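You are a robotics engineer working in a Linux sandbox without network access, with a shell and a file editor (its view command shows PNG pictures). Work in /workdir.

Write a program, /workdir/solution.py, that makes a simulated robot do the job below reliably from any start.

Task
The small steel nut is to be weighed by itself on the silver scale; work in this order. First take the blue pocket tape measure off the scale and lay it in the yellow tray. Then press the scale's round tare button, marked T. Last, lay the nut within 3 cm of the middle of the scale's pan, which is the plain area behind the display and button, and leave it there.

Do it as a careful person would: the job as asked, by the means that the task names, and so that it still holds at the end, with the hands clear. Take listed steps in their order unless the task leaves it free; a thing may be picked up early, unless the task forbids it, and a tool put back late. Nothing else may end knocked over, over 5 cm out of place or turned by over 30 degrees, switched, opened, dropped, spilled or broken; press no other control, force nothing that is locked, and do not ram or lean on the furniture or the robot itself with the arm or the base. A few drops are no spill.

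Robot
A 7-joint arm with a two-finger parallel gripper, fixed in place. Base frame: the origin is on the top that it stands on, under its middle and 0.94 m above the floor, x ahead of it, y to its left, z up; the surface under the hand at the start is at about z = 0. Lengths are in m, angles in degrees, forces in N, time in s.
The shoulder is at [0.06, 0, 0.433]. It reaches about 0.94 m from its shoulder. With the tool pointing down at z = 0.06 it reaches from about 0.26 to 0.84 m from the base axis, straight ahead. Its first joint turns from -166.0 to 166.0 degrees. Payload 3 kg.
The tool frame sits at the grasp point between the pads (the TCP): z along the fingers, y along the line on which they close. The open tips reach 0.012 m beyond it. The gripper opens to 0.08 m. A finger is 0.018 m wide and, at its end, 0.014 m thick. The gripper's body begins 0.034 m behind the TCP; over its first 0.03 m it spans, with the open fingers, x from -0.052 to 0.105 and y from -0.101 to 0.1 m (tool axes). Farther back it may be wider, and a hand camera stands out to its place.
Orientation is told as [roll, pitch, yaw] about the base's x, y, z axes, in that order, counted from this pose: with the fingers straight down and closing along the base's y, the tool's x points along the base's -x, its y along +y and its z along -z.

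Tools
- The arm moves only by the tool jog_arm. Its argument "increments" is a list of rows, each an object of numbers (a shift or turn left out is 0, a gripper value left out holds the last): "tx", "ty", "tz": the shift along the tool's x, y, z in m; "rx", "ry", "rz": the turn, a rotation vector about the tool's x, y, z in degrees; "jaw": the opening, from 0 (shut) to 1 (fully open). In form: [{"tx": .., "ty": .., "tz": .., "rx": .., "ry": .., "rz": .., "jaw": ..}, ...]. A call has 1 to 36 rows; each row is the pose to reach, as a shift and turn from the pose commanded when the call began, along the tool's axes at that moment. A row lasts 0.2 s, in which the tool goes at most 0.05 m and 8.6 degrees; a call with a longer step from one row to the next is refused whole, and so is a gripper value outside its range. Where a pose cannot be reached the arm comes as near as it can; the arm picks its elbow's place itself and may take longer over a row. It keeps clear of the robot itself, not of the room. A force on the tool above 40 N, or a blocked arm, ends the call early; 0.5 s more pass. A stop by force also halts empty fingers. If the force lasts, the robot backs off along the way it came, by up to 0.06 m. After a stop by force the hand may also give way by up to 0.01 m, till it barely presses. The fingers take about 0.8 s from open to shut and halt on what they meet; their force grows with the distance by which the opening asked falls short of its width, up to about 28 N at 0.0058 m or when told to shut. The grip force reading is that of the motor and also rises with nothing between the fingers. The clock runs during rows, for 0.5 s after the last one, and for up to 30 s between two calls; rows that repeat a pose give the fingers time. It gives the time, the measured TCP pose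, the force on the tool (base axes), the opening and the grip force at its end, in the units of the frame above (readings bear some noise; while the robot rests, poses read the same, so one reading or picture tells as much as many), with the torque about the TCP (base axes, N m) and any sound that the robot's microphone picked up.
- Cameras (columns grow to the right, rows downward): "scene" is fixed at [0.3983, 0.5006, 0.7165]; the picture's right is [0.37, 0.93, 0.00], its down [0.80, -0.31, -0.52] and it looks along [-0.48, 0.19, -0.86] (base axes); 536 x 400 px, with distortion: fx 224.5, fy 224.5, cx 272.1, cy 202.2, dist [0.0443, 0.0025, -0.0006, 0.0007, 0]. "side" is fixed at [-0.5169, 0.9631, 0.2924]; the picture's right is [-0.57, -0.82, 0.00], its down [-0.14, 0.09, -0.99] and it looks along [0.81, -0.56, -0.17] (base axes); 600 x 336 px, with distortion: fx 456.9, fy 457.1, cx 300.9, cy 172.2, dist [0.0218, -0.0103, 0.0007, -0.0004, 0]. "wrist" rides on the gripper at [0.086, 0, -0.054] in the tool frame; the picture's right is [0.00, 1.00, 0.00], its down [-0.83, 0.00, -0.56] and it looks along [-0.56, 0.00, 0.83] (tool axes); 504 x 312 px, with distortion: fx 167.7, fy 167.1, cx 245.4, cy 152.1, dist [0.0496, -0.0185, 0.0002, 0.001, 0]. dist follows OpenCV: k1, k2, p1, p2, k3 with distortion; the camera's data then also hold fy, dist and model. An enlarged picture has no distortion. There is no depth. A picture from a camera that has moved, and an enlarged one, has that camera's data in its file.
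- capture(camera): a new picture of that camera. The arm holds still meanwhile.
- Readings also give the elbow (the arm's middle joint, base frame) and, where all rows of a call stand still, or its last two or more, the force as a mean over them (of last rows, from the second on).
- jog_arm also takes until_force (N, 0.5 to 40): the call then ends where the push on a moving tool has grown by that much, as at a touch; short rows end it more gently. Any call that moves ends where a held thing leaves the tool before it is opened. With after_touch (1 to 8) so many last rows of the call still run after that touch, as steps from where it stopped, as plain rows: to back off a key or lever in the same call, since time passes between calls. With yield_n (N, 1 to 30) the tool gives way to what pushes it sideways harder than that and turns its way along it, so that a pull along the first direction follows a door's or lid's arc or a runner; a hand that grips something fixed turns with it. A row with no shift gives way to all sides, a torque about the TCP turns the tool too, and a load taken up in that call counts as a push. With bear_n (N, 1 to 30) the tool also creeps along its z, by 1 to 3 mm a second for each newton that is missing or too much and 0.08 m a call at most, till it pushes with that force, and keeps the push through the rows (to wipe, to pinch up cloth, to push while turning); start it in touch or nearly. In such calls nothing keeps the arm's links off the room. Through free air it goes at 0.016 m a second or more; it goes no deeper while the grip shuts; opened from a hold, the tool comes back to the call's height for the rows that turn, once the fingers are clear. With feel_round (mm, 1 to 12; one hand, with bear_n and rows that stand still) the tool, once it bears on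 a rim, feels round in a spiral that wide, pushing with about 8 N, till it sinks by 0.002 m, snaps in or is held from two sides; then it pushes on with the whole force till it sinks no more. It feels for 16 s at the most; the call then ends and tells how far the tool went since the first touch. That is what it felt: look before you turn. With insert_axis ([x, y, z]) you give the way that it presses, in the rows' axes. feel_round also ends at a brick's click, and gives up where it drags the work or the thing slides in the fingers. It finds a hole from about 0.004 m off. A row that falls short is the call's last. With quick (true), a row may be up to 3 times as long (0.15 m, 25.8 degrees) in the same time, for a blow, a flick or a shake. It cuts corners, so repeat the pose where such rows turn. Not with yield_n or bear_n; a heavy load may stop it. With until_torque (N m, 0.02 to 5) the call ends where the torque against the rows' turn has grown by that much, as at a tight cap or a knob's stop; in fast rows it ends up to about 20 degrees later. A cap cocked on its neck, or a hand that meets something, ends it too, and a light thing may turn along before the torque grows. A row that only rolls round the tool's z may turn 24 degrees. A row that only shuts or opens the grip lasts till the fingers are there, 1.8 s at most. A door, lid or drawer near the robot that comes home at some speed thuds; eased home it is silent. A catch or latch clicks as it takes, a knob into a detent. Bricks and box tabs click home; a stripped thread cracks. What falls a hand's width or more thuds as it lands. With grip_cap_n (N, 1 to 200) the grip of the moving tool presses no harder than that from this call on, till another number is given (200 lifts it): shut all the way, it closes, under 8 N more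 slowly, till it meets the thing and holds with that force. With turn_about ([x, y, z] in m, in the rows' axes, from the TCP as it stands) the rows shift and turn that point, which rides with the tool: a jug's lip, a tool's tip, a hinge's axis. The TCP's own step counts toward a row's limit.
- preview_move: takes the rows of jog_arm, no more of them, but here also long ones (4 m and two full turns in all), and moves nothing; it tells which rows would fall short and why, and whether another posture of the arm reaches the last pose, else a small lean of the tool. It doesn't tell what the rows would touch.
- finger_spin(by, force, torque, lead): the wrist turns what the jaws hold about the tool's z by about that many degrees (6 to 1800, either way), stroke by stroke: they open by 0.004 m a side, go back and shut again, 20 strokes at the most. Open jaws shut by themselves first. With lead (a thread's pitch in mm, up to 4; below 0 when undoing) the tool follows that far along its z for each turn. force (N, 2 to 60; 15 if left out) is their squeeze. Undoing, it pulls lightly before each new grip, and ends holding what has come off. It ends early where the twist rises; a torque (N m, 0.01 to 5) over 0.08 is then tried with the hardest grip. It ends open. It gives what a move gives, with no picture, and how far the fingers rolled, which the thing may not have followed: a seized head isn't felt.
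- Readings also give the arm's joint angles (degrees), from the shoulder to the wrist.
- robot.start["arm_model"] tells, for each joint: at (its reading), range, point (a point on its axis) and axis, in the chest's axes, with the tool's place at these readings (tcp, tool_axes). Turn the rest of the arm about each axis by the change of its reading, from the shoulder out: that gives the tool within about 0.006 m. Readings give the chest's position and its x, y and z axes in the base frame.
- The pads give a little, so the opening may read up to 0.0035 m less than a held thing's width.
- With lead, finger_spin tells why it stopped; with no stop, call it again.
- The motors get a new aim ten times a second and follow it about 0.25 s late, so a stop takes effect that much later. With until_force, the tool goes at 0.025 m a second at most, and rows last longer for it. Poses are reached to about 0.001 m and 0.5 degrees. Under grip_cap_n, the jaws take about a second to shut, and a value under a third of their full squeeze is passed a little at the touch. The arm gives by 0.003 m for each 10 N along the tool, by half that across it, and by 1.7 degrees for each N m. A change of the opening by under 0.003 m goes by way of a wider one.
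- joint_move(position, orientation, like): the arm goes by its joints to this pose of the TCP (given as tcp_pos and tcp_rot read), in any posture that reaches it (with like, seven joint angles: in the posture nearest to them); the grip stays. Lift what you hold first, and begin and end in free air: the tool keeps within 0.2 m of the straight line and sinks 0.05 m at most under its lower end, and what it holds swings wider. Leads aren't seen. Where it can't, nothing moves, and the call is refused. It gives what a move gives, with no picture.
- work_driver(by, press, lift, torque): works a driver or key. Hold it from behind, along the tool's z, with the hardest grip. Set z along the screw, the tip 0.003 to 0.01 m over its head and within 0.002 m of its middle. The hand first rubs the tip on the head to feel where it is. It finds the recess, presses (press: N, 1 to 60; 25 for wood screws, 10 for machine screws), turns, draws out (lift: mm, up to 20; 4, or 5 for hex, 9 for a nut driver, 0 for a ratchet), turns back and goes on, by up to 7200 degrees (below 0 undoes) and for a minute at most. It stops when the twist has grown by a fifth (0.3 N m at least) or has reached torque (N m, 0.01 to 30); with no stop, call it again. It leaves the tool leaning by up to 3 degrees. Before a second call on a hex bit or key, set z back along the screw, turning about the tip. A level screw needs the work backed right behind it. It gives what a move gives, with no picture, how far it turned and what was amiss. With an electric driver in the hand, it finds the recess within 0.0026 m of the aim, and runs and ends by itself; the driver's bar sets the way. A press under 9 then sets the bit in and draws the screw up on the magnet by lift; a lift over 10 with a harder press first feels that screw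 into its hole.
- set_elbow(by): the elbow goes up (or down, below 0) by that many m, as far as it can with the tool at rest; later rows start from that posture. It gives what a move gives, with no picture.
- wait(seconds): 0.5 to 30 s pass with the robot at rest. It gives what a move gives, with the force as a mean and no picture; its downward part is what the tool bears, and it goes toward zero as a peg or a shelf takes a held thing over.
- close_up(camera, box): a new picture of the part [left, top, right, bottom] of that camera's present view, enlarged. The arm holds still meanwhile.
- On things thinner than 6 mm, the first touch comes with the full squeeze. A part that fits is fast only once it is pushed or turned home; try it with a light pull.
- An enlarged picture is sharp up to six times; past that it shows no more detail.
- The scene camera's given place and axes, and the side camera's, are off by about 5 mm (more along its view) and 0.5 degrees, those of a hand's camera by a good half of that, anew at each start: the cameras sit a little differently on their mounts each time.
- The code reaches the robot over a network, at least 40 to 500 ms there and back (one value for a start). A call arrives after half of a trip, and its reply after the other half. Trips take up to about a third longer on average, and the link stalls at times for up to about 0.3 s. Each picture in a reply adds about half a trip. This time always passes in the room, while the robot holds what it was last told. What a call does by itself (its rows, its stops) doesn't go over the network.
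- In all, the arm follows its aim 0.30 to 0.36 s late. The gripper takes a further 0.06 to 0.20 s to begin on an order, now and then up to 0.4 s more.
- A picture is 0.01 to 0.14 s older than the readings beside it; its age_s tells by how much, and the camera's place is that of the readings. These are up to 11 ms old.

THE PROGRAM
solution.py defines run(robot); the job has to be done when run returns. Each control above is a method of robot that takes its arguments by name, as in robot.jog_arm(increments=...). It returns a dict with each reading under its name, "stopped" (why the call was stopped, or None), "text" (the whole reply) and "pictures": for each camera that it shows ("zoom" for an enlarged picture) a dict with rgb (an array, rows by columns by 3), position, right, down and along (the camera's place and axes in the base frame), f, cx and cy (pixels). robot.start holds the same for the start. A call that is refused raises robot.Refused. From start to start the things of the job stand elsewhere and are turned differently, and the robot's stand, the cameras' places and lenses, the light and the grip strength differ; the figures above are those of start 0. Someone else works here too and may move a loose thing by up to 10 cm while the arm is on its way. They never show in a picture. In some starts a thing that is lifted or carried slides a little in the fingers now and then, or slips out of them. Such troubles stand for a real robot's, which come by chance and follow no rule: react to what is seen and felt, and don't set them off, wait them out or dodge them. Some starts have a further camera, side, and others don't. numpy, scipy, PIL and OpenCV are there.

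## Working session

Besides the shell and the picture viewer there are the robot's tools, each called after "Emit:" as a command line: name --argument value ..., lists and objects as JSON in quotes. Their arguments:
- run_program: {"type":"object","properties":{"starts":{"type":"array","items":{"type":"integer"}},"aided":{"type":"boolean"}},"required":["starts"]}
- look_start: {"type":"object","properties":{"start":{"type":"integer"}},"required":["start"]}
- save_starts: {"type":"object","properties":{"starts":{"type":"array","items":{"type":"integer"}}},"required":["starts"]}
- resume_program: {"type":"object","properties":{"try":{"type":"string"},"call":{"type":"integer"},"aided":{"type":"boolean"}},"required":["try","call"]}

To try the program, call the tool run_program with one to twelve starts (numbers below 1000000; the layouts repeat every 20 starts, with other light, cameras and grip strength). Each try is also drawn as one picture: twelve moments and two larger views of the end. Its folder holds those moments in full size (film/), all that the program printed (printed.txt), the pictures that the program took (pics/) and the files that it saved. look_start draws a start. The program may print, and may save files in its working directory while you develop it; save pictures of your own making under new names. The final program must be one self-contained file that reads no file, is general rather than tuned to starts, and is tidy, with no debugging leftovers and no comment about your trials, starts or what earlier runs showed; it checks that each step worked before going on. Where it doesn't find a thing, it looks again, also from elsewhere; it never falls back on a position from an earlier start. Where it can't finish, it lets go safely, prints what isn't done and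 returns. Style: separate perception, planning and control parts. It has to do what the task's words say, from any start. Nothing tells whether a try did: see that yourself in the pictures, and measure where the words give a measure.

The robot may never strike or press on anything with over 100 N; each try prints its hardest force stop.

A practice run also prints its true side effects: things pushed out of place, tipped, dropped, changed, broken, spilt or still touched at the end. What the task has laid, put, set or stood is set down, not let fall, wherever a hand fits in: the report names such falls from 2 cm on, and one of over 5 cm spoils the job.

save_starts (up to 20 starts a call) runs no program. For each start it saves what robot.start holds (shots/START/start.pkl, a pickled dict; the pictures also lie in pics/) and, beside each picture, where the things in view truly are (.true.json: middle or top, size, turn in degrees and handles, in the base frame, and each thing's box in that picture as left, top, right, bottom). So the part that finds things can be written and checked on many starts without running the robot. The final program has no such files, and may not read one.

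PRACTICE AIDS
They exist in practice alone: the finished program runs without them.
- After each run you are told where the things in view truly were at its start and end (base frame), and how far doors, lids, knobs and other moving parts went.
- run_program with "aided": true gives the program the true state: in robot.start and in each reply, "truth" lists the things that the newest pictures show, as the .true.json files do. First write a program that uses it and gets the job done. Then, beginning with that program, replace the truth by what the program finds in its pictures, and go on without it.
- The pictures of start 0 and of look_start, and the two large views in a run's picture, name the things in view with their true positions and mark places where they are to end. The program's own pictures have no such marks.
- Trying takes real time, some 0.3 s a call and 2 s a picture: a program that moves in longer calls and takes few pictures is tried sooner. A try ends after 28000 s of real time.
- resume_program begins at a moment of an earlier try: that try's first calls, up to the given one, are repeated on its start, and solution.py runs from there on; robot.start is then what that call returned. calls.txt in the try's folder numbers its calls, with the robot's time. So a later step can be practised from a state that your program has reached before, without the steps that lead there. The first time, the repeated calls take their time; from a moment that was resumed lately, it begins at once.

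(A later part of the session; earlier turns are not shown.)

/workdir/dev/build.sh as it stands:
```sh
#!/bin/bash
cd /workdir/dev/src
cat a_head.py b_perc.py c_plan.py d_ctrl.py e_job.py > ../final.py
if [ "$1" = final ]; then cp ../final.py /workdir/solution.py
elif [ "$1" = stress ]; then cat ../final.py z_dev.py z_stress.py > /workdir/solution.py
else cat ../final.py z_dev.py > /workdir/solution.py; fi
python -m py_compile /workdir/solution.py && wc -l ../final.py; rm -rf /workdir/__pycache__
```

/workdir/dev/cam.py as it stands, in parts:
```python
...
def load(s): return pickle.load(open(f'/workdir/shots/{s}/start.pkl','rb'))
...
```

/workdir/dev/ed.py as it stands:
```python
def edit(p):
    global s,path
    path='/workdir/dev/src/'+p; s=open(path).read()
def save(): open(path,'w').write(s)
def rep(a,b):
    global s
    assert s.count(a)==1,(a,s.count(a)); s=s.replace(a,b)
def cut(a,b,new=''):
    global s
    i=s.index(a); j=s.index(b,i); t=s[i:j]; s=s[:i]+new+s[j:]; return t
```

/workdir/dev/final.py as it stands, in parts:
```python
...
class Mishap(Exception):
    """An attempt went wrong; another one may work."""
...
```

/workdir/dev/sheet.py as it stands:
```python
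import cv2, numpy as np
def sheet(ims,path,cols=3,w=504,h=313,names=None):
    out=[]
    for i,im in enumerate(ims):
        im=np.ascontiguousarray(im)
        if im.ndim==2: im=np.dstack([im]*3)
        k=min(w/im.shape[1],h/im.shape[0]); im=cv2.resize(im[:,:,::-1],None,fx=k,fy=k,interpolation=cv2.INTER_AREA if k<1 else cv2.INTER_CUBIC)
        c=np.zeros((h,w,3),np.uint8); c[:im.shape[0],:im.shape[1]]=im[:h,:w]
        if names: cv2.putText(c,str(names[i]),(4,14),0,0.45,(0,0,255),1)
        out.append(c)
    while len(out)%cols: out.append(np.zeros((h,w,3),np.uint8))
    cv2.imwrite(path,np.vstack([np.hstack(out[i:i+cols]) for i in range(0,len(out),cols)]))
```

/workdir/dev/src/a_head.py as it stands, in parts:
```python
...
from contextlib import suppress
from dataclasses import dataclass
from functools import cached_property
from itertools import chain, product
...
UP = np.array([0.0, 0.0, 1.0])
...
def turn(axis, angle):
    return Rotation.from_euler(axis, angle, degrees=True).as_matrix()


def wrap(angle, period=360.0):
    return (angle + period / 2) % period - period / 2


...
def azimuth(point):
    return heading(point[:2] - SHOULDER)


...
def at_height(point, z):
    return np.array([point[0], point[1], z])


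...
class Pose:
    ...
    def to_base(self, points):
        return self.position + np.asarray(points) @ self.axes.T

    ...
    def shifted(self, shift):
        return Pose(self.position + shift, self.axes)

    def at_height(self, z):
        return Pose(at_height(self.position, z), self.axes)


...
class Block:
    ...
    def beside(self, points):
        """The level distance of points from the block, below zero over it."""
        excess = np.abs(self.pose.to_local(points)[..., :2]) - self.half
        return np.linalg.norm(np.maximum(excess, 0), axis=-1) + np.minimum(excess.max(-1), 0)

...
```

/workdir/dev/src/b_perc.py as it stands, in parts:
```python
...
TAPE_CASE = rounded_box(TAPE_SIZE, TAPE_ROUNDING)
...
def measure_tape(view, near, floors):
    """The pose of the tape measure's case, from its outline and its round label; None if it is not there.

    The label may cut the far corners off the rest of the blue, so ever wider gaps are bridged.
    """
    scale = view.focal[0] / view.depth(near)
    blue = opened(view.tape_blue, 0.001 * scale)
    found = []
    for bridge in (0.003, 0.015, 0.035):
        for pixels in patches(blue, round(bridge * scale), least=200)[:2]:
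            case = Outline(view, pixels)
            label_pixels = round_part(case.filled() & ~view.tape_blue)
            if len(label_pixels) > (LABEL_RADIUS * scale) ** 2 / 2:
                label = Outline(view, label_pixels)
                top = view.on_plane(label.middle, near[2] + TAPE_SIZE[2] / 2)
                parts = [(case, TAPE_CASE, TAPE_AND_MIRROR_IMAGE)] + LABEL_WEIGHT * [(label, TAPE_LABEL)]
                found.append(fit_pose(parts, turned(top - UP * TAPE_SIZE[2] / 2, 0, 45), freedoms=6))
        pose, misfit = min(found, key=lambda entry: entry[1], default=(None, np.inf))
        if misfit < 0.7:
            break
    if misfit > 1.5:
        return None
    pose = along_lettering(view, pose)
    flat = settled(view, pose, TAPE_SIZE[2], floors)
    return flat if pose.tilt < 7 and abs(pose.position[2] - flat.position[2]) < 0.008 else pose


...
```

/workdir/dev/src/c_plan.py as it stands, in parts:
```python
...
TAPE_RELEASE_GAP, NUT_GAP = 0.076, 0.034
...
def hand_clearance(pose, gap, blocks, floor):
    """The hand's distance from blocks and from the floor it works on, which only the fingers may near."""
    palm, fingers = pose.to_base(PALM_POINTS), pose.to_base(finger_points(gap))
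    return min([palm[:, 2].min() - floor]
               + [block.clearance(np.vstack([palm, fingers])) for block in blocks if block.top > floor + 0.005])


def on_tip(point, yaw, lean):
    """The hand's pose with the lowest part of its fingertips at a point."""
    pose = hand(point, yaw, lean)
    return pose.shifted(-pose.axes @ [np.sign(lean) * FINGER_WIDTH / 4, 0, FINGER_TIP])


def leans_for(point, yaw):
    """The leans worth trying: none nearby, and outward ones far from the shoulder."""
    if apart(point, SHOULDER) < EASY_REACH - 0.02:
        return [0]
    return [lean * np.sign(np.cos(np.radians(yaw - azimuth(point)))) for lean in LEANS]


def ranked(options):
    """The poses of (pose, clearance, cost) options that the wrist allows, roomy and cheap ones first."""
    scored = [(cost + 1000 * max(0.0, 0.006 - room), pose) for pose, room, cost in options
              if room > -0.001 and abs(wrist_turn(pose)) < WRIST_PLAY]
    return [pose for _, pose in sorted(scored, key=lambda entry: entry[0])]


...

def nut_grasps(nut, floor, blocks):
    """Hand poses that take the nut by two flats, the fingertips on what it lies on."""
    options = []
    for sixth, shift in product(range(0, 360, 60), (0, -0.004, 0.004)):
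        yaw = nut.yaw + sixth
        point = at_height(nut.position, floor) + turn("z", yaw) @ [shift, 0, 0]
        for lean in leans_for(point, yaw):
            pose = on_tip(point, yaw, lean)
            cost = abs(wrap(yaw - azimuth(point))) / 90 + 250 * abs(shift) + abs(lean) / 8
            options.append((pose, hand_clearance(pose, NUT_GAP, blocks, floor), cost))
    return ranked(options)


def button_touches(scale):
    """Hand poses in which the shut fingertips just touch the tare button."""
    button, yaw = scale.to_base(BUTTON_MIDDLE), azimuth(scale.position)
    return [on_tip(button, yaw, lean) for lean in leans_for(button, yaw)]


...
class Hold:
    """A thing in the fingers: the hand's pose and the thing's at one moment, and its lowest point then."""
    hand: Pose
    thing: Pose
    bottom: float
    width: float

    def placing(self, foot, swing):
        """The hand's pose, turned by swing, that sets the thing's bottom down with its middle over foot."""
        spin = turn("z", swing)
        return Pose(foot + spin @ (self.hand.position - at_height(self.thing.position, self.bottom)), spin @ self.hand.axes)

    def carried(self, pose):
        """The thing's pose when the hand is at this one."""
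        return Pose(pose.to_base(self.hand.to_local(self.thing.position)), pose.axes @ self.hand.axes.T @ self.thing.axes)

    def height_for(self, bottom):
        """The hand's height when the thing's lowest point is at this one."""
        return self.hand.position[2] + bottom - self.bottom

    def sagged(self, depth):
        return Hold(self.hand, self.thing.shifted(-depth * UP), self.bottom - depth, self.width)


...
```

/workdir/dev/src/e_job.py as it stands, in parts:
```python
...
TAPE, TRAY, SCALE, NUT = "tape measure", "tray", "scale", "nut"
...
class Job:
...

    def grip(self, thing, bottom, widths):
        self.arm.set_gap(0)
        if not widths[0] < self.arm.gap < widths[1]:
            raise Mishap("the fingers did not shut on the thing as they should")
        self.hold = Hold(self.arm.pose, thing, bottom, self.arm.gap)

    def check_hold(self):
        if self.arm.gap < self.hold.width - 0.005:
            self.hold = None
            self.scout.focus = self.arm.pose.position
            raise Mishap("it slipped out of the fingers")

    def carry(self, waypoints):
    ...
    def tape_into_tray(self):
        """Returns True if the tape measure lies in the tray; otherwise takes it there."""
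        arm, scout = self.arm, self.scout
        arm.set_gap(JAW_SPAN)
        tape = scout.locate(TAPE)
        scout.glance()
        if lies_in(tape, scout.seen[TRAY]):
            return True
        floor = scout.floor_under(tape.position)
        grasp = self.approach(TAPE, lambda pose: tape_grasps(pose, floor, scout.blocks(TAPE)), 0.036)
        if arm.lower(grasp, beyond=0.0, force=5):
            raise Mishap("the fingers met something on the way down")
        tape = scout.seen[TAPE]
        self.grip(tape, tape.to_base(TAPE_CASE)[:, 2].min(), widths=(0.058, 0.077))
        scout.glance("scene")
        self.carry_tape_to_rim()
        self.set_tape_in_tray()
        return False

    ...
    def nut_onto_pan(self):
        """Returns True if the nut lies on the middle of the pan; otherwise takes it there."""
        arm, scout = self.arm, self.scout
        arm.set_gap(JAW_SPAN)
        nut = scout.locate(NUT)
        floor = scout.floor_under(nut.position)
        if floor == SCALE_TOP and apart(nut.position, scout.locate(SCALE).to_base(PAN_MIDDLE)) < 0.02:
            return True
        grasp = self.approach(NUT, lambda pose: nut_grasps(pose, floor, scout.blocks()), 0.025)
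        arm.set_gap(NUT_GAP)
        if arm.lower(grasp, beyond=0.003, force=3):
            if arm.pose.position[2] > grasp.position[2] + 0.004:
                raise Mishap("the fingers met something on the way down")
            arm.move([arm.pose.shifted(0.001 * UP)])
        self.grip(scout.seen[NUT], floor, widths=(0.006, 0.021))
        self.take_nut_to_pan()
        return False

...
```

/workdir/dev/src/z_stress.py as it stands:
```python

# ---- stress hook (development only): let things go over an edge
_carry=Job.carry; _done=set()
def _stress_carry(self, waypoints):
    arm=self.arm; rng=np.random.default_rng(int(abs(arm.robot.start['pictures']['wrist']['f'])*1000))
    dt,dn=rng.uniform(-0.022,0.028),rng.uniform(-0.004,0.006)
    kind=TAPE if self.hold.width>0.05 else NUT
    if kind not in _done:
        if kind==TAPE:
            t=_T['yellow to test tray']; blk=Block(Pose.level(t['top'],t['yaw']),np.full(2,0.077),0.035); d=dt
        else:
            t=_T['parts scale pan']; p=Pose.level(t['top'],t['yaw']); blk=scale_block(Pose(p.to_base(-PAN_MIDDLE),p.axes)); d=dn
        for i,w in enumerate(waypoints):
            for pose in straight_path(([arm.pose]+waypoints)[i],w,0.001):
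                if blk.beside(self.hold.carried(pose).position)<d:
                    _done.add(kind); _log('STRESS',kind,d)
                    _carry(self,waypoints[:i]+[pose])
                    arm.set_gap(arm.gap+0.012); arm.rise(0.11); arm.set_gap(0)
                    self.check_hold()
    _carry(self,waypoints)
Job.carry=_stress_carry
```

```bash
cd /workdir; python - <<'EOF'
import sys,pickle,numpy as np
sys.path.insert(0,'/workdir/dev')
from sheet import sheet
def R(s): return {r[0]:r for r in pickle.load(open('/workdir/runs/020_start%d/rec.pkl'%s,'rb'))}
a,b=R(173),R(170)
L=[(a,97),(a,98),(a,101),(b,45),(b,46),(b,103)]
sheet([np.asarray(r[n][3]['rgb']) for r,n in L],'/workdir/dev/v/show.png',3,504,312,[str(n) for r,n in L])
EOF
```

```text
(no output)
```

View /workdir/dev/v/show.png

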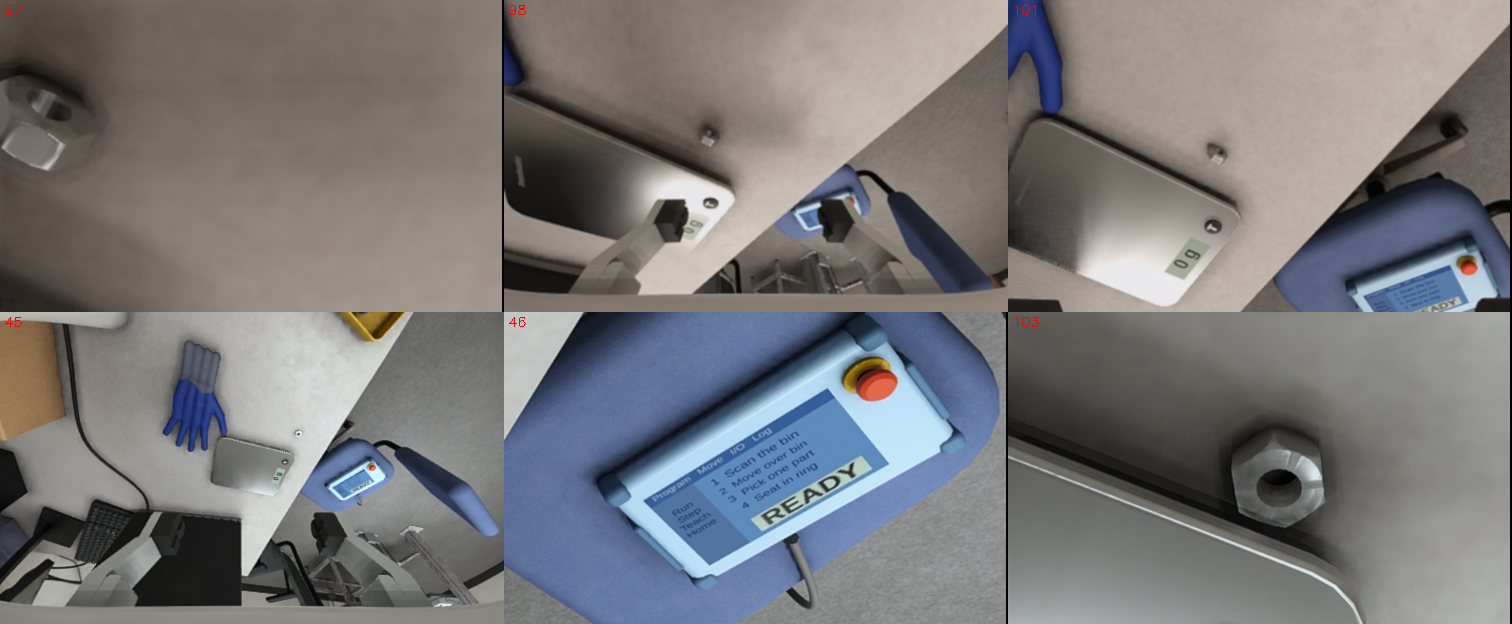

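```bash
cd /workdir/dev; cat > /tmp/e3.py <<'EOF'
exec(open('/workdir/dev/ed.py').read())
edit('b_perc.py')
rep('''    if misfit > 1.5:
        return None
    pose = along_lettering''','''    if misfit > 1.5 or not -0.02 < pose.position[2] < 0.08:
        return None
    pose = along_lettering''')
rep("abs(pose.position[2] - flat.position[2]) < 0.008 else pose","pose.position[2] < flat.position[2] + 0.008 else pose")
save()
edit('c_plan.py')
cut('def nut_grasps','def button_touches','''def nut_grasps(nut, floor, blocks):
    """Hand poses that take the nut, the fingertips on what it lies on: by two flats, or else along a wall."""
    yaws = [nut.yaw + sixth for sixth in range(0, 360, 60)]
    yaws += [block.pose.yaw + quarter for block in blocks if 0 < block.beside(nut.position) < 0.03
             for quarter in range(0, 360, 90)]
    options = []
    for yaw, shift in product(yaws, (0, -0.003, 0.003, -0.006, 0.006)):
        point = at_height(nut.position, floor) + turn("z", yaw) @ [shift, 0, 0]
        for lean in leans_for(point, yaw):
            pose = on_tip(point, yaw, lean)
            cost = (abs(wrap(yaw - nut.yaw, 60)) / 10 + abs(wrap(yaw - azimuth(point))) / 90
                    + 400 * abs(shift) + abs(lean) / 8)
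            options.append((pose, hand_clearance(pose, NUT_GAP, blocks, floor), cost))
    return ranked(options)


''')
rep('''    hand: Pose
    thing: Pose
''','''    name: str
    hand: Pose
    thing: Pose
''')
rep("return Hold(self.hand, self.thing.shifted(-depth * UP), self.bottom - depth, self.width)","return replace(self, thing=self.thing.shifted(-depth * UP), bottom=self.bottom - depth)")
save()
edit('a_head.py')
rep("import dataclass\n","import dataclass, replace\n")
save()
edit('e_job.py')
rep("def grip(self, thing, bottom, widths):","def grip(self, name, bottom, widths):")
rep('raise Mishap("the fingers did not shut on the thing as they should")','raise Mishap(f"the fingers did not shut on the {name} as they should")')
rep("Hold(self.arm.pose, thing, bottom, self.arm.gap)","Hold(name, self.arm.pose, self.scout.seen[name], bottom, self.arm.gap)")
rep('''        if self.arm.gap < self.hold.width - 0.005:
            self.hold = None
            self.scout.focus = self.arm.pose.position
            raise Mishap("it slipped out of the fingers")
''','''        """If the held thing is gone, it will be looked for under the hand first."""
        hold = self.hold
        if self.arm.gap < hold.width - 0.005:
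            self.hold = None
            self.scout.seen[hold.name] = hold.carried(self.arm.pose).at_height(hold.thing.position[2])
            raise Mishap(f"the {hold.name} slipped out of the fingers")
''')
rep('''        tape = scout.seen[TAPE]
        self.grip(tape, tape.to_base(TAPE_CASE)[:, 2].min(), widths=(0.058, 0.077))
''','''        self.grip(TAPE, scout.seen[TAPE].to_base(TAPE_CASE)[:, 2].min(), widths=(0.058, 0.077))
''')
rep("self.grip(scout.seen[NUT], floor,","self.grip(NUT, floor,")
save()
edit('z_stress.py')
rep("int(abs(arm.robot.start['pictures']['wrist']['f'])*1000)","int(np.asarray(arm.robot.start['pictures']['wrist']['rgb'],int).sum())")
rep("rng.uniform(-0.022,0.028),rng.uniform(-0.004,0.006)","rng.uniform(-0.012,0.026),rng.uniform(-0.001,0.009)")
save()
EOF
python /tmp/e3.py; ./build.sh stress
```

```text
1234 ../final.py
```

Emit:
run_program --starts '[177,178,179,180,181,182,183,184]' --aided true

```text
start 177: the program ran to its end; ended at 95 s after 74 calls; force stops 0; side effects: none; picture: runs/021_start177/film.png
truly, at the start (base frame, m): pocket tape measure middle [0.37, 0.643, 0.034], turned -135.0 degrees; yellow to test tray top [0.13, 0.338, 0.002], turned 55.0 degrees; parts scale tare button middle [0.261, 0.68, 0.019], slid to -0.0 (shut 0.0, open 0.002); nut middle [0.198, 0.622, 0.004], turned -135.0 degrees; parts scale pan top [0.373, 0.645, 0.018], turned -135.0 degrees; paper towel roll middle [0.41, 0.204, 0.105], turned -135.0 degrees; work glove middle [0.378, 0.43, 0.011]; yellow tray middle [0.13, 0.338, 0.018], turned 55.0 degrees; parts scale middle [0.36, 0.658, 0.009], turned -135.0 degrees; laptop lead middle [0.593, 0.321, 0.005]
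truly, at the end (base frame, m): pocket tape measure middle [0.212, 0.437, 0.039], turned -166.0 degrees; yellow to test tray top [0.13, 0.338, 0.002], turned 55.0 degrees; parts scale tare button middle [0.261, 0.68, 0.019], slid to -0.0 (shut 0.0, open 0.002); nut middle [0.198, 0.622, 0.004], turned -135.0 degrees; parts scale pan top [0.373, 0.645, 0.018], turned -135.0 degrees; yellow tray middle [0.13, 0.338, 0.018], turned 55.0 degrees; paper towel roll middle [0.41, 0.204, 0.105], turned -135.0 degrees; work glove middle [0.378, 0.43, 0.011]
truly, parts that move: parts scale tare button slides from 0 (shut) to 2 (open) mm: -0 at the start, -0 to -0 on the way, -0 at the end; laptop lid turns from 0 (shut) to 125 (open) degrees: 96 at the start, 96 to 96 on the way, 96 at the end
  51.3 Trying again to lay the tape measure in the tray: the tape measure slipped out of the fingers.
  92.0 Stopped: the tape measure is nowhere to be seen. Not done: lay the tape measure in the tray; press the tare button; lay the nut on the middle of the pan; check that the tape measure is still in the tray.
  95.0 calls 74 pics 41 previews 3 real 161 cpu 14

start 178: the program ran to its end; ended at 213 s after 200 calls; force stops 0; side effects: pocket tape measure was let fall 4 cm into its place; picture: runs/021_start178/film.png
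truly, at the start (base frame, m): pocket tape measure middle [0.37, 0.714, 0.034], turned -135.0 degrees; yellow to test tray top [0.076, 0.572, 0.002], turned 99.0 degrees; parts scale tare button middle [0.261, 0.75, 0.019], slid to -0.0 (shut 0.0, open 0.002); nut middle [0.198, 0.693, 0.004], turned -135.0 degrees; parts scale pan top [0.373, 0.716, 0.018], turned -135.0 degrees; work glove middle [0.378, 0.501, 0.011]; yellow tray middle [0.076, 0.572, 0.018], turned 99.0 degrees; paper towel roll middle [0.41, 0.275, 0.105], turned -135.0 degrees; parts scale middle [0.36, 0.729, 0.009], turned -135.0 degrees
truly, at the end (base frame, m): pocket tape measure middle [0.102, 0.587, 0.02], turned -172.0 degrees; yellow to test tray top [0.076, 0.572, 0.002], turned 99.0 degrees; parts scale tare button middle [0.261, 0.75, 0.019], slid to -0.0 (shut 0.0, open 0.002); nut middle [0.257, 0.692, 0.008], turned 136.0 degrees; parts scale pan top [0.373, 0.716, 0.018], turned -135.0 degrees; yellow tray middle [0.076, 0.572, 0.018], turned 99.0 degrees; paper towel roll middle [0.41, 0.275, 0.105], turned -135.0 degrees; work glove middle [0.378, 0.501, 0.011]
truly, parts that move: parts scale tare button slides from 0 (shut) to 2 (open) mm: -0 at the start, -0 to 2 on the way, -0 at the end; laptop lid turns from 0 (shut) to 125 (open) degrees: 96 at the start, 96 to 96 on the way, 96 at the end; right monitor screen turns from -4 (shut) to 14 (open) degrees: 2.9 at the start, 2.9 to 2.9 on the way, 2.9 at the end
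  57.4 Trying again to lay the tape measure in the tray: the tape measure slipped out of the fingers.
 116.9 Trying again to lay the nut on the middle of the pan: the nut slipped out of the fingers.
 199.8 Stopped: the nut is nowhere to be seen. Not done: lay the nut on the middle of the pan; check that the tape measure is still in the tray.
 213.4 calls 200 pics 132 previews 8 real 371 cpu 52

start 179: the program ran to its end; ended at 114 s after 90 calls; force stops 0; side effects: none; picture: runs/021_start179/film.png
truly, at the start (base frame, m): pocket tape measure middle [0.717, 0.193, 0.034], turned 180.0 degrees; yellow to test tray top [0.318, 0.289, 0.002], turned 11.0 degrees; parts scale tare button middle [0.665, 0.296, 0.019], slid to -0.0 (shut 0.0, open 0.002); nut middle [0.58, 0.3, 0.004], turned 180.0 degrees; parts scale pan top [0.72, 0.192, 0.018], turned 180.0 degrees; yellow tray middle [0.318, 0.289, 0.018], turned 11.0 degrees
truly, at the end (base frame, m): pocket tape measure middle [0.449, 0.292, 0.039], turned -1.0 degrees; yellow to test tray top [0.318, 0.289, 0.002], turned 11.0 degrees; parts scale tare button middle [0.665, 0.296, 0.019], slid to -0.0 (shut 0.0, open 0.002); nut middle [0.58, 0.3, 0.004], turned 180.0 degrees; parts scale pan top [0.72, 0.192, 0.018], turned 180.0 degrees; yellow tray middle [0.318, 0.289, 0.018], turned 11.0 degrees
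truly, parts that move: parts scale tare button slides from 0 (shut) to 2 (open) mm: -0 at the start, -0 to -0 on the way, -0 at the end; laptop lid turns from 0 (shut) to 125 (open) degrees: 96 at the start, 96 to 96 on the way, 96 at the end
  62.2 Trying again to lay the tape measure in the tray: the tape measure slipped out of the fingers.
 109.9 Stopped: the tape measure is nowhere to be seen. Not done: lay the tape measure in the tray; press the tare button; lay the nut on the middle of the pan; check that the tape measure is still in the tray.
 114.3 calls 90 pics 55 previews 3 real 182 cpu 13

start 180: the program ran to its end; ended at 221 s after 152 calls; force stops 0; side effects: none; picture: runs/021_start180/film.png
truly, at the start (base frame, m): pocket tape measure middle [0.335, 0.679, 0.034], turned -135.0 degrees; yellow to test tray top [0.044, 0.46, 0.002], turned -53.0 degrees; parts scale tare button middle [0.225, 0.715, 0.019], slid to -0.0 (shut 0.0, open 0.002); nut middle [0.163, 0.658, 0.004], turned -135.0 degrees; parts scale pan top [0.338, 0.68, 0.018], turned -135.0 degrees; paper towel roll middle [0.375, 0.24, 0.105], turned -135.0 degrees; long cardboard box middle [0.541, 0.173, 0.068], turned -143.0 degrees; laptop lead middle [0.558, 0.357, 0.005]; work glove middle [0.343, 0.465, 0.011]; right monitor screen middle [0.705, 0.128, 0.402], turned to 2.9 degrees (shut -4.0, open 14.0); laptop power supply middle [0.255, 0.057, 0.014], turned -135.0 degrees; right monitor middle [0.72, 0.109, 0.172], turned -142.0 degrees
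truly, at the end (base frame, m): pocket tape measure middle [0.039, 0.456, 0.02], turned -144.0 degrees; yellow to test tray top [0.043, 0.459, 0.002], turned -53.0 degrees; parts scale tare button middle [0.225, 0.715, 0.019], slid to -0.0 (shut 0.0, open 0.002); nut middle [0.332, 0.672, 0.022], turned -171.0 degrees; parts scale pan top [0.338, 0.68, 0.018], turned -135.0 degrees; yellow tray middle [0.043, 0.459, 0.018], turned -53.0 degrees; work glove middle [0.343, 0.465, 0.011]; paper towel roll middle [0.375, 0.24, 0.105], turned -135.0 degrees; parts scale middle [0.325, 0.693, 0.009], turned -135.0 degrees
truly, parts that move: parts scale tare button slides from 0 (shut) to 2 (open) mm: -0 at the start, -0 to 2 on the way, -0 at the end; right monitor screen turns from -4 (shut) to 14 (open) degrees: 2.9 at the start, 2.9 to 2.9 on the way, 2.9 at the end; laptop lid turns from 0 (shut) to 125 (open) degrees: 96 at the start, 96 to 96 on the way, 96 at the end
  58.1 Trying again to lay the tape measure in the tray: the tape measure slipped out of the fingers.
 167.5 Trying again to lay the nut on the middle of the pan: the nut slipped out of the fingers.
 214.5 Done: the tape measure is in the tray, the scale is tared, and the nut lies on its pan.
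 221.1 calls 152 pics 52 previews 12 real 286 cpu 11

start 181: the program ran to its end; ended at 252 s after 226 calls; force stops 0; side effects: none; picture: runs/021_start181/film.png
truly, at the start (base frame, m): pocket tape measure middle [0.441, 0.643, 0.034], turned -135.0 degrees; yellow to test tray top [0.19, 0.259, 0.002], turned -171.0 degrees; parts scale tare button middle [0.331, 0.68, 0.019], slid to -0.0 (shut 0.0, open 0.002); nut middle [0.269, 0.622, 0.004], turned -135.0 degrees; parts scale pan top [0.444, 0.645, 0.018], turned -135.0 degrees; yellow tray middle [0.19, 0.259, 0.018], turned -171.0 degrees
truly, at the end (base frame, m): pocket tape measure middle [0.19, 0.252, 0.02], turned -88.0 degrees; yellow to test tray top [0.189, 0.257, 0.002], turned -172.0 degrees; parts scale tare button middle [0.331, 0.68, 0.019], slid to -0.0 (shut 0.0, open 0.002); nut middle [0.335, 0.624, 0.008], turned -54.0 degrees; parts scale pan top [0.444, 0.645, 0.018], turned -135.0 degrees; work glove middle [0.449, 0.43, 0.011]; yellow tray middle [0.189, 0.257, 0.018], turned -172.0 degrees; paper towel roll middle [0.481, 0.204, 0.105], turned -135.0 degrees; parts scale middle [0.431, 0.658, 0.009], turned -135.0 degrees
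truly, parts that move: parts scale tare button slides from 0 (shut) to 2 (open) mm: -0 at the start, -0 to 2 on the way, -0 at the end; laptop lid turns from 0 (shut) to 125 (open) degrees: 96 at the start, 96 to 96 on the way, 96 at the end
  57.6 Trying again to lay the tape measure in the tray: the tape measure slipped out of the fingers.
 156.5 Trying again to lay the nut on the middle of the pan: the nut slipped out of the fingers.
 238.9 Stopped: the nut is nowhere to be seen. Not done: lay the nut on the middle of the pan; check that the tape measure is still in the tray.
 251.7 calls 226 pics 137 previews 17 real 408 cpu 50

start 182: the program ran to its end; ended at 439 s after 299 calls; force stops 0; side effects: none; picture: runs/021_start182/film.png
truly, at the start (base frame, m): pocket tape measure middle [0.441, 0.643, 0.034], turned -135.0 degrees; yellow to test tray top [0.156, 0.557, 0.002], turned 130.0 degrees; parts scale tare button middle [0.331, 0.68, 0.019], slid to -0.0 (shut 0.0, open 0.002); nut middle [0.269, 0.622, 0.004], turned -135.0 degrees; parts scale pan top [0.444, 0.645, 0.018], turned -135.0 degrees; yellow tray middle [0.156, 0.557, 0.018], turned 130.0 degrees; work glove middle [0.449, 0.43, 0.011]; parts scale middle [0.431, 0.658, 0.009], turned -135.0 degrees
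truly, at the end (base frame, m): pocket tape measure middle [0.144, 0.55, 0.02], turned -140.0 degrees; yellow to test tray top [0.153, 0.554, 0.002], turned 130.0 degrees; parts scale tare button middle [0.331, 0.68, 0.019], slid to -0.0 (shut 0.0, open 0.002); nut middle [0.441, 0.644, 0.022], turned -121.0 degrees; parts scale pan top [0.444, 0.645, 0.018], turned -135.0 degrees; yellow tray middle [0.153, 0.554, 0.018], turned 130.0 degrees; parts scale middle [0.431, 0.658, 0.009], turned -135.0 degrees; work glove middle [0.449, 0.43, 0.011]; pull-out desk tray middle [0.432, 0.572, -0.099], slid to 0.0 (shut 0.0, open 0.25)
truly, parts that move: parts scale tare button slides from 0 (shut) to 2 (open) mm: -0 at the start, -0 to 2 on the way, -0 at the end; pull-out desk tray slides from 0 (shut) to 250 (open) mm: 0 at the start, 0 to 0 on the way, 0 at the end; laptop lid turns from 0 (shut) to 125 (open) degrees: 96 at the start, 96 to 96 on the way, 96 at the end
  66.2 Trying again to lay the tape measure in the tray: the tape measure slipped out of the fingers.
 379.1 Trying again to lay the nut on the middle of the pan: the nut slipped out of the fingers.
 432.1 Done: the tape measure is in the tray, the scale is tared, and the nut lies on its pan.
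 438.9 calls 299 pics 157 previews 16 real 549 cpu 67

start 183: the program ran to its end; ended at 350 s after 273 calls; force stops 0; side effects: scale was pushed out of place; pocket tape measure was let fall 5 cm into its place; picture: runs/021_start183/film.png
truly, at the start (base frame, m): pocket tape measure middle [0.405, 0.608, 0.034], turned -135.0 degrees; yellow to test tray top [0.159, 0.292, 0.002], turned 79.0 degrees; parts scale tare button middle [0.296, 0.644, 0.019], slid to -0.0 (shut 0.0, open 0.002); nut middle [0.233, 0.587, 0.004], turned -135.0 degrees; parts scale pan top [0.408, 0.61, 0.018], turned -135.0 degrees; paper towel roll middle [0.445, 0.169, 0.105], turned -135.0 degrees; work glove middle [0.414, 0.395, 0.011]; yellow tray middle [0.159, 0.292, 0.018], turned 79.0 degrees; laptop lead middle [0.628, 0.286, 0.005]; parts scale middle [0.396, 0.622, 0.009], turned -135.0 degrees; long cardboard box middle [0.612, 0.103, 0.068], turned -143.0 degrees
truly, at the end (base frame, m): pocket tape measure middle [0.156, 0.291, 0.02], turned -155.0 degrees; yellow to test tray top [0.159, 0.291, 0.002], turned 79.0 degrees; parts scale tare button middle [0.396, 0.661, 0.019], slid to -0.0 (shut 0.0, open 0.002); nut middle [0.373, 0.615, 0.004], turned -59.0 degrees; parts scale pan top [0.514, 0.651, 0.018], turned -123.0 degrees; parts scale middle [0.499, 0.66, 0.009], turned -123.0 degrees; work glove middle [0.414, 0.395, 0.011]; laptop lid middle [0.674, 0.687, 0.159], turned to 96.0 degrees (shut 0.0, open 125.0); yellow tray middle [0.159, 0.291, 0.018], turned 79.0 degrees
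truly, parts that move: parts scale tare button slides from 0 (shut) to 2 (open) mm: -0 at the start, -0 to 2 on the way, -0 at the end; laptop lid turns from 0 (shut) to 125 (open) degrees: 96 at the start, 96 to 96 on the way, 96 at the end
  48.8 Trying again to lay the tape measure in the tray: the tape measure slipped out of the fingers.
  79.9 Trying again to lay the tape measure in the tray: the tape measure slipped out of the fingers.
 142.6 Trying again to lay the nut on the middle of the pan: the nut slipped out of the fingers.
 211.4 Trying again to lay the nut on the middle of the pan: there is no way to reach the pan.
 236.0 Trying again to lay the nut on the middle of the pan: there is no way to reach the pan.
 260.6 Trying again to lay the nut on the middle of the pan: there is no way to reach the pan.
 284.8 Trying again to lay the nut on the middle of the pan: there is no way to reach the pan.
 309.8 Trying again to lay the nut on the middle of the pan: there is no way to reach the pan.
 336.0 Trying again to lay the nut on the middle of the pan: there is no way to reach the pan.
 346.6 Stopped: too many attempts. Not done: lay the nut on the middle of the pan; check that the tape measure is still in the tray.
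 350.5 calls 273 pics 67 previews 39 real 451 cpu 12

start 184: the program ran to its end; ended at 230 s after 202 calls; force stops 0; side effects: nut was let fall 2 cm into its place; picture: runs/021_start184/film.png
truly, at the start (base frame, m): pocket tape measure middle [0.405, 0.608, 0.034], turned -135.0 degrees; yellow to test tray top [0.035, 0.397, 0.002], turned 98.0 degrees; parts scale tare button middle [0.296, 0.644, 0.019], slid to -0.0 (shut 0.0, open 0.002); nut middle [0.233, 0.587, 0.004], turned -135.0 degrees; parts scale pan top [0.408, 0.61, 0.018], turned -135.0 degrees; paper towel roll middle [0.445, 0.169, 0.105], turned -135.0 degrees; work glove middle [0.414, 0.395, 0.011]; parts scale middle [0.396, 0.622, 0.009], turned -135.0 degrees; laptop lead middle [0.628, 0.286, 0.005]; long cardboard box middle [0.612, 0.103, 0.068], turned -143.0 degrees; yellow tray middle [0.035, 0.397, 0.018], turned 98.0 degrees; pull-out desk tray middle [0.397, 0.537, -0.099], slid to 0.0 (shut 0.0, open 0.25); laptop power supply middle [0.325, -0.014, 0.014], turned -135.0 degrees
truly, at the end (base frame, m): pocket tape measure middle [0.061, 0.418, 0.02], turned -171.0 degrees; yellow to test tray top [0.035, 0.397, 0.002], turned 97.0 degrees; parts scale tare button middle [0.296, 0.644, 0.019], slid to -0.0 (shut 0.0, open 0.002); nut middle [0.243, 0.618, 0.008], turned -37.0 degrees; parts scale pan top [0.408, 0.61, 0.018], turned -135.0 degrees; yellow tray middle [0.035, 0.397, 0.018], turned 97.0 degrees; work glove middle [0.414, 0.395, 0.011]; parts scale middle [0.396, 0.623, 0.009], turned -135.0 degrees
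truly, parts that move: parts scale tare button slides from 0 (shut) to 2 (open) mm: -0 at the start, -0 to 2 on the way, -0 at the end; pull-out desk tray slides from 0 (shut) to 250 (open) mm: 0 at the start, 0 to 0 on the way, 0 at the end; laptop lid turns from 0 (shut) to 125 (open) degrees: 96 at the start, 96 to 96 on the way, 96 at the end
  55.2 Trying again to lay the tape measure in the tray: the tape measure slipped out of the fingers.
 129.8 Trying again to lay the nut on the middle of the pan: the nut slipped out of the fingers.
 216.1 Stopped: the nut is nowhere to be seen. Not done: lay the nut on the middle of the pan; check that the tape measure is still in the tray.
 229.8 calls 202 pics 133 previews 7 real 370 cpu 50
```

```bash
cd /workdir; grep -A75 "STRESS nut" runs/021_start183/log.txt | cut -c1-200; grep -n -E "STRESS|PRINT" runs/021_start183/log.txt | head -6
```

```text
 134.4 STRESS nut 0.007810166282398569
 137.5 106 jog_arm 11 {}  [0.2925, 0.5957, 0.0413] [0.1, 0.3, 50.6] F [0.2, -0.05, 0.49] gap 0.0159   
 139.3 107 jog_arm 1 {} {'jaw': 0.34875} [0.2925, 0.5957, 0.0413] [0.1, 0.3, 50.6] F [0.16, 0.05, -0.12] gap 0.0276   
 141.3 108 jog_arm 6 {}  [0.2915, 0.5952, 0.1111] [0.2, 0.1, 50.6] F [0.19, -0.34, 0.21] gap 0.0276   
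 142.6 109 jog_arm 1 {} {'jaw': 0.0} [0.2915, 0.5951, 0.111] [0.2, 0.1, 50.6] F [-0.09, -0.05, -0.17] gap 0.0   
 142.6 PRINT Trying again to lay the nut on the middle of the pan: the nut slipped out of the fingers.
 144.0 110 jog_arm 3 {}  [0.2913, 0.5954, 0.1242] [0.2, 0.1, 50.6] F [-0.06, 0.03, 0.12] gap 0.0   
 145.8 111 jog_arm 1 {} {'jaw': 1.0} [0.2913, 0.5955, 0.1242] [0.2, 0.1, 50.6] F [0.11, 0.14, 0.16] gap 0.0798   
 146.7 112 jog_arm 1 {} {'jaw': 1.0} [0.2913, 0.5954, 0.1242] [0.2, 0.1, 50.6] F [-0.05, 0.38, 0.26] gap 0.0798   
 148.9 113 jog_arm 7 {}  [0.2924, 0.5943, 0.0909] [0.1, 0.1, 68.7] F [0.51, 0.23, -0.39] gap 0.0798   
 148.9 114 close_up {'camera': 'wrist', 'box': [197, 116, 294, 176]}
 148.9       measure_nut [0.2875 0.5971 0.004 ] yaw 53.7 tilt 0.0 err [ 1.5 -2.   0. ] 1.7 truetilt 0
 150.4 115 jog_arm 3 {}  [0.2879, 0.5972, 0.0909] [0.1, 0.1, 69.2] F [-0.15, -0.19, 0.16] gap 0.0798   
 150.4 116 close_up {'camera': 'wrist', 'box': [197, 115, 294, 175]}
 150.4       measure_nut [0.2877 0.5969 0.004 ] yaw 53.6 tilt 0.0 err [ 1.5 -1.8  0. ] 1.6 truetilt 0
 150.4 117 preview_move every row is in reach
 152.9 118 jog_arm 7 {}  [0.289, 0.5963, 0.0892] [-0.3, -0.3, 45.8] F [0.3, 0.34, -0.28] gap 0.0798   
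 152.9 119 close_up {'camera': 'wrist', 'box': [198, 115, 296, 176]}
 152.9       measure_nut [0.2873 0.5971 0.004 ] yaw 50.5 tilt 0.0 err [ 1.6 -2.2  0. ] -1.5 truetilt 0
 155.3 120 jog_arm 7 {}  [0.2819, 0.5927, 0.0361] [0.2, 0.0, 45.8] F [0.14, 0.23, 0.02] gap 0.0798   
 155.3 121 close_up {'camera': 'wrist', 'box': [179, 152, 309, 232]}
 155.3       measure_nut None
 157.0 122 jog_arm 4 {}  [0.2869, 0.5979, 0.0904] [0.2, 0.0, 45.8] F [-0.18, -0.4, 0.6] gap 0.0798   
 157.0 123 close_up {'camera': 'wrist', 'box': [195, 115, 293, 176]}
 157.0       measure_nut [0.2875 0.5971 0.004 ] yaw 50.5 tilt 0.0 err [ 1.5 -2.   0. ] -1.5 truetilt 0
 159.4 124 jog_arm 7 {}  [0.284, 0.5917, 0.0361] [-0.3, -0.1, 45.8] F [-0.16, 0.14, 0.04] gap 0.0798   
 160.9 125 jog_arm 1 {} {'jaw': 0.42500000000000004} [0.284, 0.5917, 0.0361] [-0.3, -0.1, 45.8] F [0.21, -0.01, -0.24] gap 0.0344   
 165.0 126 jog_arm 19 {'until_force': 3}  [0.2826, 0.5932, 0.0124] [0.1, 0.0, 45.8] F [-1.3, 0.9, 0.6] gap 0.0344 stopped in row 17: the force on the tool changed by as much as was asked; the commande
 166.3 127 jog_arm 3 {}  [0.2826, 0.5932, 0.0135] [0.2, 0.0, 45.8] F [-0.21, 0.01, -0.22] gap 0.0344   
 167.9 128 jog_arm 1 {} {'jaw': 0.0} [0.2825, 0.5932, 0.0135] [0.2, 0.0, 45.8] F [-0.09, -0.05, 0.2] gap 0.0155   
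 167.9 129 preview_move every row is in reach
 171.9 130 jog_arm 16 {}  [0.402, 0.6045, 0.0429] [0.1, 0.3, 60.2] F [-0.94, -0.8, -1.58] gap 0.0155   
 171.9 131 capture {'camera': 'wrist'}
 171.9       measure_scale None
 171.9       measure_tray None
 176.7 132 jog_arm 19 {'until_force': 3}  [0.4042, 0.603, 0.0226] [0.2, -0.1, 60.2] F [-0.07, -0.29, -1.82] gap 0.0155   
 178.3 133 jog_arm 4 {}  [0.4042, 0.6028, 0.063] [0.1, -0.1, 60.2] F [-0.28, -0.43, -2.14] gap 0.0155   
 178.3 134 preview_move every row is in reach
 180.1 135 jog_arm 5 {}  [0.4013, 0.6039, 0.0427] [0.1, -0.1, 60.7] F [0.61, 0.01, -1.79] gap 0.0155   
 180.1 136 capture {'camera': 'wrist'}
 180.1       measure_scale None
 180.1       measure_tray None
 184.9 137 jog_arm 19 {'until_force': 3}  [0.4036, 0.6035, 0.0226] [0.2, 0.0, 60.2] F [-0.47, 0.11, -1.69] gap 0.0155   
 186.5 138 jog_arm 4 {}  [0.404, 0.6041, 0.0609] [0.2, -0.1, 60.2] F [-0.14, -0.51, -0.26] gap 0.0155   
 186.5 139 preview_move every row is in reach
 188.3 140 jog_arm 5 {}  [0.4026, 0.6035, 0.043] [0.2, -0.1, 60.2] F [-0.03, -0.21, -0.07] gap 0.0155   
 188.3 141 capture {'camera': 'wrist'}
 188.3       measure_scale None
 188.3       measure_tray None
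 190.8 142 jog_arm 19 {'until_force': 3}  [0.4025, 0.6027, 0.0342] [0.1, -0.1, 60.2] F [0.5, 0.7, 0.0] gap 0.0155 stopped in row 8: the force on the tool changed by as much as was asked; the commanded
 191.9 143 jog_arm 1 {} {'jaw': 0.42500000000000004} [0.4024, 0.6028, 0.0341] [0.2, 0.4, 60.2] F [-0.08, 0.06, -0.2] gap 0.0337   
 194.1 144 jog_arm 7 {}  [0.4032, 0.6033, 0.1257] [0.2, 0.4, 60.2] F [0.04, -0.19, 0.03] gap 0.0337   
 195.5 145 jog_arm 1 {} {'jaw': 1.0} [0.4031, 0.6035, 0.1258] [0.5, 0.4, 60.5] F [-0.04, 0.03, 0.09] gap 0.0799   
 196.8 146 jog_arm 3 {}  [0.4075, 0.6072, 0.1069] [0.0, -0.1, 60.5] F [-0.02, 0.19, -0.3] gap 0.0799   
 196.8 147 close_up {'camera': 'wrist', 'box': [198, 117, 296, 177]}
 196.8       measure_nut None
 196.8 148 capture {'camera': 'wrist'}
 196.8       measure_scale [0.5117 0.6523 0.018 ] yaw -121.0 tilt 0.0 err [ 0.1 -2.6 -0. ] 2.0 truetilt None
 196.8       measure_tray None
 196.8 149 close_up {'camera': 'wrist', 'box': [221, 98, 315, 156]}
 196.8       measure_nut [0.3813 0.6083 0.004 ] yaw 15.9 tilt 0.0 err [-2.1 -1.7  0. ] -0.1 truetilt 180
 199.2 150 jog_arm 3 {}  [0.381, 0.6092, 0.0912] [0.0, -0.1, 62.0] F [-0.32, -0.02, 0.03] gap 0.0799   
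 199.2 151 close_up {'camera': 'wrist', 'box': [196, 114, 293, 175]}
 199.2       measure_nut [0.3821 0.6089 0.004 ] yaw 16.6 tilt 0.0 err [-2.  -0.7  0. ] 0.6 truetilt 180
 199.2 152 preview_move every row is in reach
 200.9 153 jog_arm 3 {}  [0.3814, 0.6088, 0.0901] [0.0, -0.1, 59.0] F [-0.05, -0.11, 0.13] gap 0.0799   
 200.9 154 close_up {'camera': 'wrist', 'box': [196, 116, 293, 176]}
 200.9       measure_nut [0.3821 0.6087 0.004 ] yaw 16.9 tilt 0.0 err [-1.9 -0.9  0. ] 0.9 truetilt 180
 203.3 155 jog_arm 7 {}  [0.3819, 0.6084, 0.0363] [0.0, -0.1, 59.0] F [0.0, 0.15, -0.2] gap 0.0799   
 203.3 156 close_up {'camera': 'wrist', 'box': [178, 144, 312, 227]}
 203.3       measure_nut [0.3823 0.6091 0.004 ] yaw 17.2 tilt 0.0 err [-2.  -0.4  0. ] 1.2 truetilt 180
 204.8 157 jog_arm 1 {} {'jaw': 0.42500000000000004} [0.3819, 0.6084, 0.0364] [0.0, -0.1, 59.0] F [-0.17, -0.1, -0.16] gap 0.0336   
 208.7 158 jog_arm 19 {'until_force': 3}  [0.3823, 0.6082, 0.0123] [0.0, -0.1, 59.0] F [0.0, 0.3, 0.8] gap 0.0336 stopped in row 17: the force on the tool changed by as much as was asked; the commande
 210.1 159 jog_arm 3 {}  [0.3828, 0.609, 0.0132] [0.0, -0.1, 59.0] F [-0.01, 0.03, 0.07] gap 0.0336   
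 211.4 160 jog_arm 1 {} {'jaw': 0.0} [0.382, 0.6087, 0.0134] [0.0, 0.2, 58.7] F [0.11, 0.25, 0.06] gap 0.0157   
 211.4 161 preview_move would fall short: row 2, 3, 4 (row 2: the arm is stretched; short by 0.013 m and 0.0 degrees; no clear posture reaches the last po
58:  41.4 STRESS tape measure 0.023150263468062763
63:  48.8 PRINT Trying again to lay the tape measure in the tray: the tape measure slipped out of the fingers.
95:  79.9 PRINT Trying again to lay the tape measure in the tray: the tape measure slipped out of the fingers.
156: 134.4 STRESS nut 0.007810166282398569
161: 142.6 PRINT Trying again to lay the nut on the middle of the pan: the nut slipped out of the fingers.
234: 211.4 PRINT Trying again to lay the nut on the middle of the pan: there is no way to reach the pan.
```

```bash
cd /workdir; grep -A22 "STRESS tape" runs/021_start177/log.txt | grep -v "measure_scale\|measure_tray"| cut -c1-150; grep -A22 "STRESS tape" runs/021_start179/log.txt | grep -E "close_up|capture|measure_tape" | cut -c1-150; for s in 178 181 184; do grep -A14 "STRESS nut" runs/021_start$s/log.txt | grep -E "STRESS|close_up|capture" | cut -c1-150; done; echo; grep -E "STRESS|PRINT|measure_tape|measure_nut" runs/021_start182/log.txt | cut -c1-130 | sed -n '12,60p'
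```

```text
  43.4 STRESS tape measure 0.0018580110937108183
  46.6 35 jog_arm 10 {}  [0.1761, 0.4, 0.0599] [-0.1, 0.0, 45.1] F [0.06, -0.11, -0.82] gap 0.0645   
  47.7 36 jog_arm 1 {} {'jaw': 0.9562499999999999} [0.1762, 0.4, 0.0598] [-0.1, 0.0, 45.1] F [0.1, 0.14, -0.6] gap 0.0771   
  49.5 37 jog_arm 5 {}  [0.1779, 0.3984, 0.1111] [-0.1, -0.2, 45.1] F [-0.35, -0.4, -0.31] gap 0.0771   
  51.3 38 jog_arm 1 {} {'jaw': 0.0} [0.1779, 0.3984, 0.111] [-0.1, -0.2, 45.1] F [-0.14, -0.02, -0.06] gap 0.0001   
  51.3 PRINT Trying again to lay the tape measure in the tray: the tape measure slipped out of the fingers.
  52.6 39 jog_arm 3 {}  [0.1774, 0.3989, 0.1244] [-0.1, -0.2, 45.1] F [0.11, 0.02, 0.53] gap 0.0001   
  54.4 40 jog_arm 1 {} {'jaw': 1.0} [0.1774, 0.3989, 0.1243] [-0.1, -0.2, 45.1] F [0.31, -0.03, -0.04] gap 0.08   
  55.4 41 jog_arm 1 {} {'jaw': 1.0} [0.1774, 0.3989, 0.1243] [-0.1, -0.2, 45.1] F [-0.05, -0.05, -0.14] gap 0.08   
  57.7 42 jog_arm 8 {}  [0.1775, 0.3995, 0.1234] [0.3, 0.0, 73.3] F [0.0, -0.25, -0.02] gap 0.08   
  57.7 43 close_up {'camera': 'wrist', 'box': [150, 83, 342, 202]}
  57.7       measure_tape None
  57.7 44 capture {'camera': 'wrist'}
  57.7 45 close_up {'camera': 'wrist', 'box': [143, 128, 308, 230]}
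  57.7       measure_tape None
  61.6 46 jog_arm 11 {}  [0.1624, 0.3441, 0.3598] [0.0, 0.1, 73.4] F [-0.16, -0.66, 0.0] gap 0.08   
  61.6 47 capture {'camera': 'wrist'}
  61.6 48 close_up {'camera': 'wrist', 'box': [265, 174, 349, 226]}
  61.6       measure_tape None
  69.3 46 close_up {'camera': 'wrist', 'box': [150, 84, 343, 203]}
  69.3       measure_tape None
  69.3 47 capture {'camera': 'wrist'}
  69.3 48 close_up {'camera': 'wrist', 'box': [144, 123, 313, 228]}
  69.3       measure_tape None
  69.3 49 close_up {'camera': 'wrist', 'box': [209, 198, 333, 275]}
  69.3       measure_tape None
  75.3 51 capture {'camera': 'wrist'}
 109.3 STRESS nut 0.0030555924115541226
 122.3 95 close_up {'camera': 'wrist', 'box': [203, 110, 292, 165]}
 122.3 96 capture {'camera': 'wrist'}
 148.6 STRESS nut 0.006689548280575371
 162.7 121 close_up {'camera': 'wrist', 'box': [198, 114, 297, 175]}
 162.7 122 capture {'camera': 'wrist'}
 121.2 STRESS nut 0.002255522268174727
 135.6 97 close_up {'camera': 'wrist', 'box': [194, 113, 294, 175]}
 135.6 98 capture {'camera': 'wrist'}

  41.9       measure_tape [0.3858 0.6563 0.033 ] yaw 45.7 tilt 0.0 err [-2.2 -1.  -1. ] 0.7 truetilt 0
  44.6       measure_tape [0.3858 0.6564 0.033 ] yaw 47.2 tilt 0.0 err [-2.3 -1.1 -1. ] 2.2 truetilt 0
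  57.2 STRESS tape measure 0.011002882422006206
  66.2 PRINT Trying again to lay the tape measure in the tray: the tape measure slipped out of the fingers.
  73.4       measure_tape None
  73.4       measure_tape None
  80.6       measure_tape None
  80.6       measure_tape None
  80.6       measure_tape [0.2564 0.6063 0.0174] yaw 40.4 tilt 32.2 err [ -2.7   0.6 -16.6] 0.4 truetilt 33
  88.9       measure_tape [0.2573 0.6132 0.0223] yaw 33.5 tilt 30.6 err [ -7.8  -4.1 -11.7] -6.5 truetilt 33
  91.2       measure_tape [0.2575 0.6134 0.0218] yaw 32.6 tilt 30.2 err [ -8.1  -4.2 -12.2] -7.4 truetilt 33
  95.6       measure_tape [0.2599 0.6102 0.0229] yaw 43.8 tilt 31.0 err [ -7.9  -0.2 -11.1] 3.8 truetilt 33
  97.8       measure_tape [0.2589 0.6097 0.0242] yaw 41.9 tilt 31.4 err [-6.7 -0.5 -9.8] 1.9 truetilt 33
 100.4       measure_tape None
 100.4       measure_tape None
 107.5       measure_tape None
 107.5       measure_tape None
 107.5       measure_tape [0.2565 0.6063 0.0174] yaw 40.4 tilt 32.2 err [ -2.7   0.6 -16.6] 0.4 truetilt 33
 115.5       measure_tape None
 115.5       measure_tape None
 122.2       measure_tape None
 122.2       measure_tape None
 122.2       measure_tape [0.256  0.6064 0.0184] yaw 40.3 tilt 32.4 err [ -2.4   0.2 -15.6] 0.3 truetilt 33
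 130.0       measure_tape None
 130.0       measure_tape None
 137.2       measure_tape None
 137.2       measure_tape None
 137.2       measure_tape [0.256  0.6064 0.0183] yaw 40.4 tilt 32.4 err [ -2.4   0.3 -15.7] 0.4 truetilt 33
 145.2       measure_tape None
 145.2       measure_tape None
 151.8       measure_tape None
 151.8       measure_tape None
 151.8       measure_tape [0.2565 0.6063 0.0174] yaw 40.4 tilt 32.2 err [ -2.7   0.6 -16.6] 0.4 truetilt 33
 160.0       measure_tape [0.2554 0.6119 0.0243] yaw 35.7 tilt 31.5 err [-5.5 -4.4 -9.7] -4.3 truetilt 33
 162.3       measure_tape None
 162.3       measure_tape None
 169.1       measure_tape None
 169.1       measure_tape None
 169.1       measure_tape [0.2565 0.6063 0.0174] yaw 40.4 tilt 32.2 err [ -2.7   0.6 -16.6] 0.4 truetilt 33
 176.9       measure_tape [0.2551 0.6113 0.0255] yaw 37.1 tilt 31.5 err [-5.  -4.1 -8.5] -2.9 truetilt 33
 182.0       measure_tape [0.2596 0.6068 0.0248] yaw 43.8 tilt 31.8 err [-5.4  2.2 -9.2] 3.8 truetilt 33
 184.6       measure_tape [0.2601 0.6069 0.0239] yaw 45.0 tilt 31.5 err [ -5.9   2.5 -10.1] 5.0 truetilt 33
 188.9       measure_tape None
 191.4       measure_tape None
 191.4       measure_tape None
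 197.8       measure_tape None
 197.8       measure_tape None
 197.8       measure_tape [0.2565 0.6063 0.0174] yaw 40.4 tilt 32.2 err [ -2.7   0.6 -16.6] 0.4 truetilt 33
 205.2       measure_tape None
```

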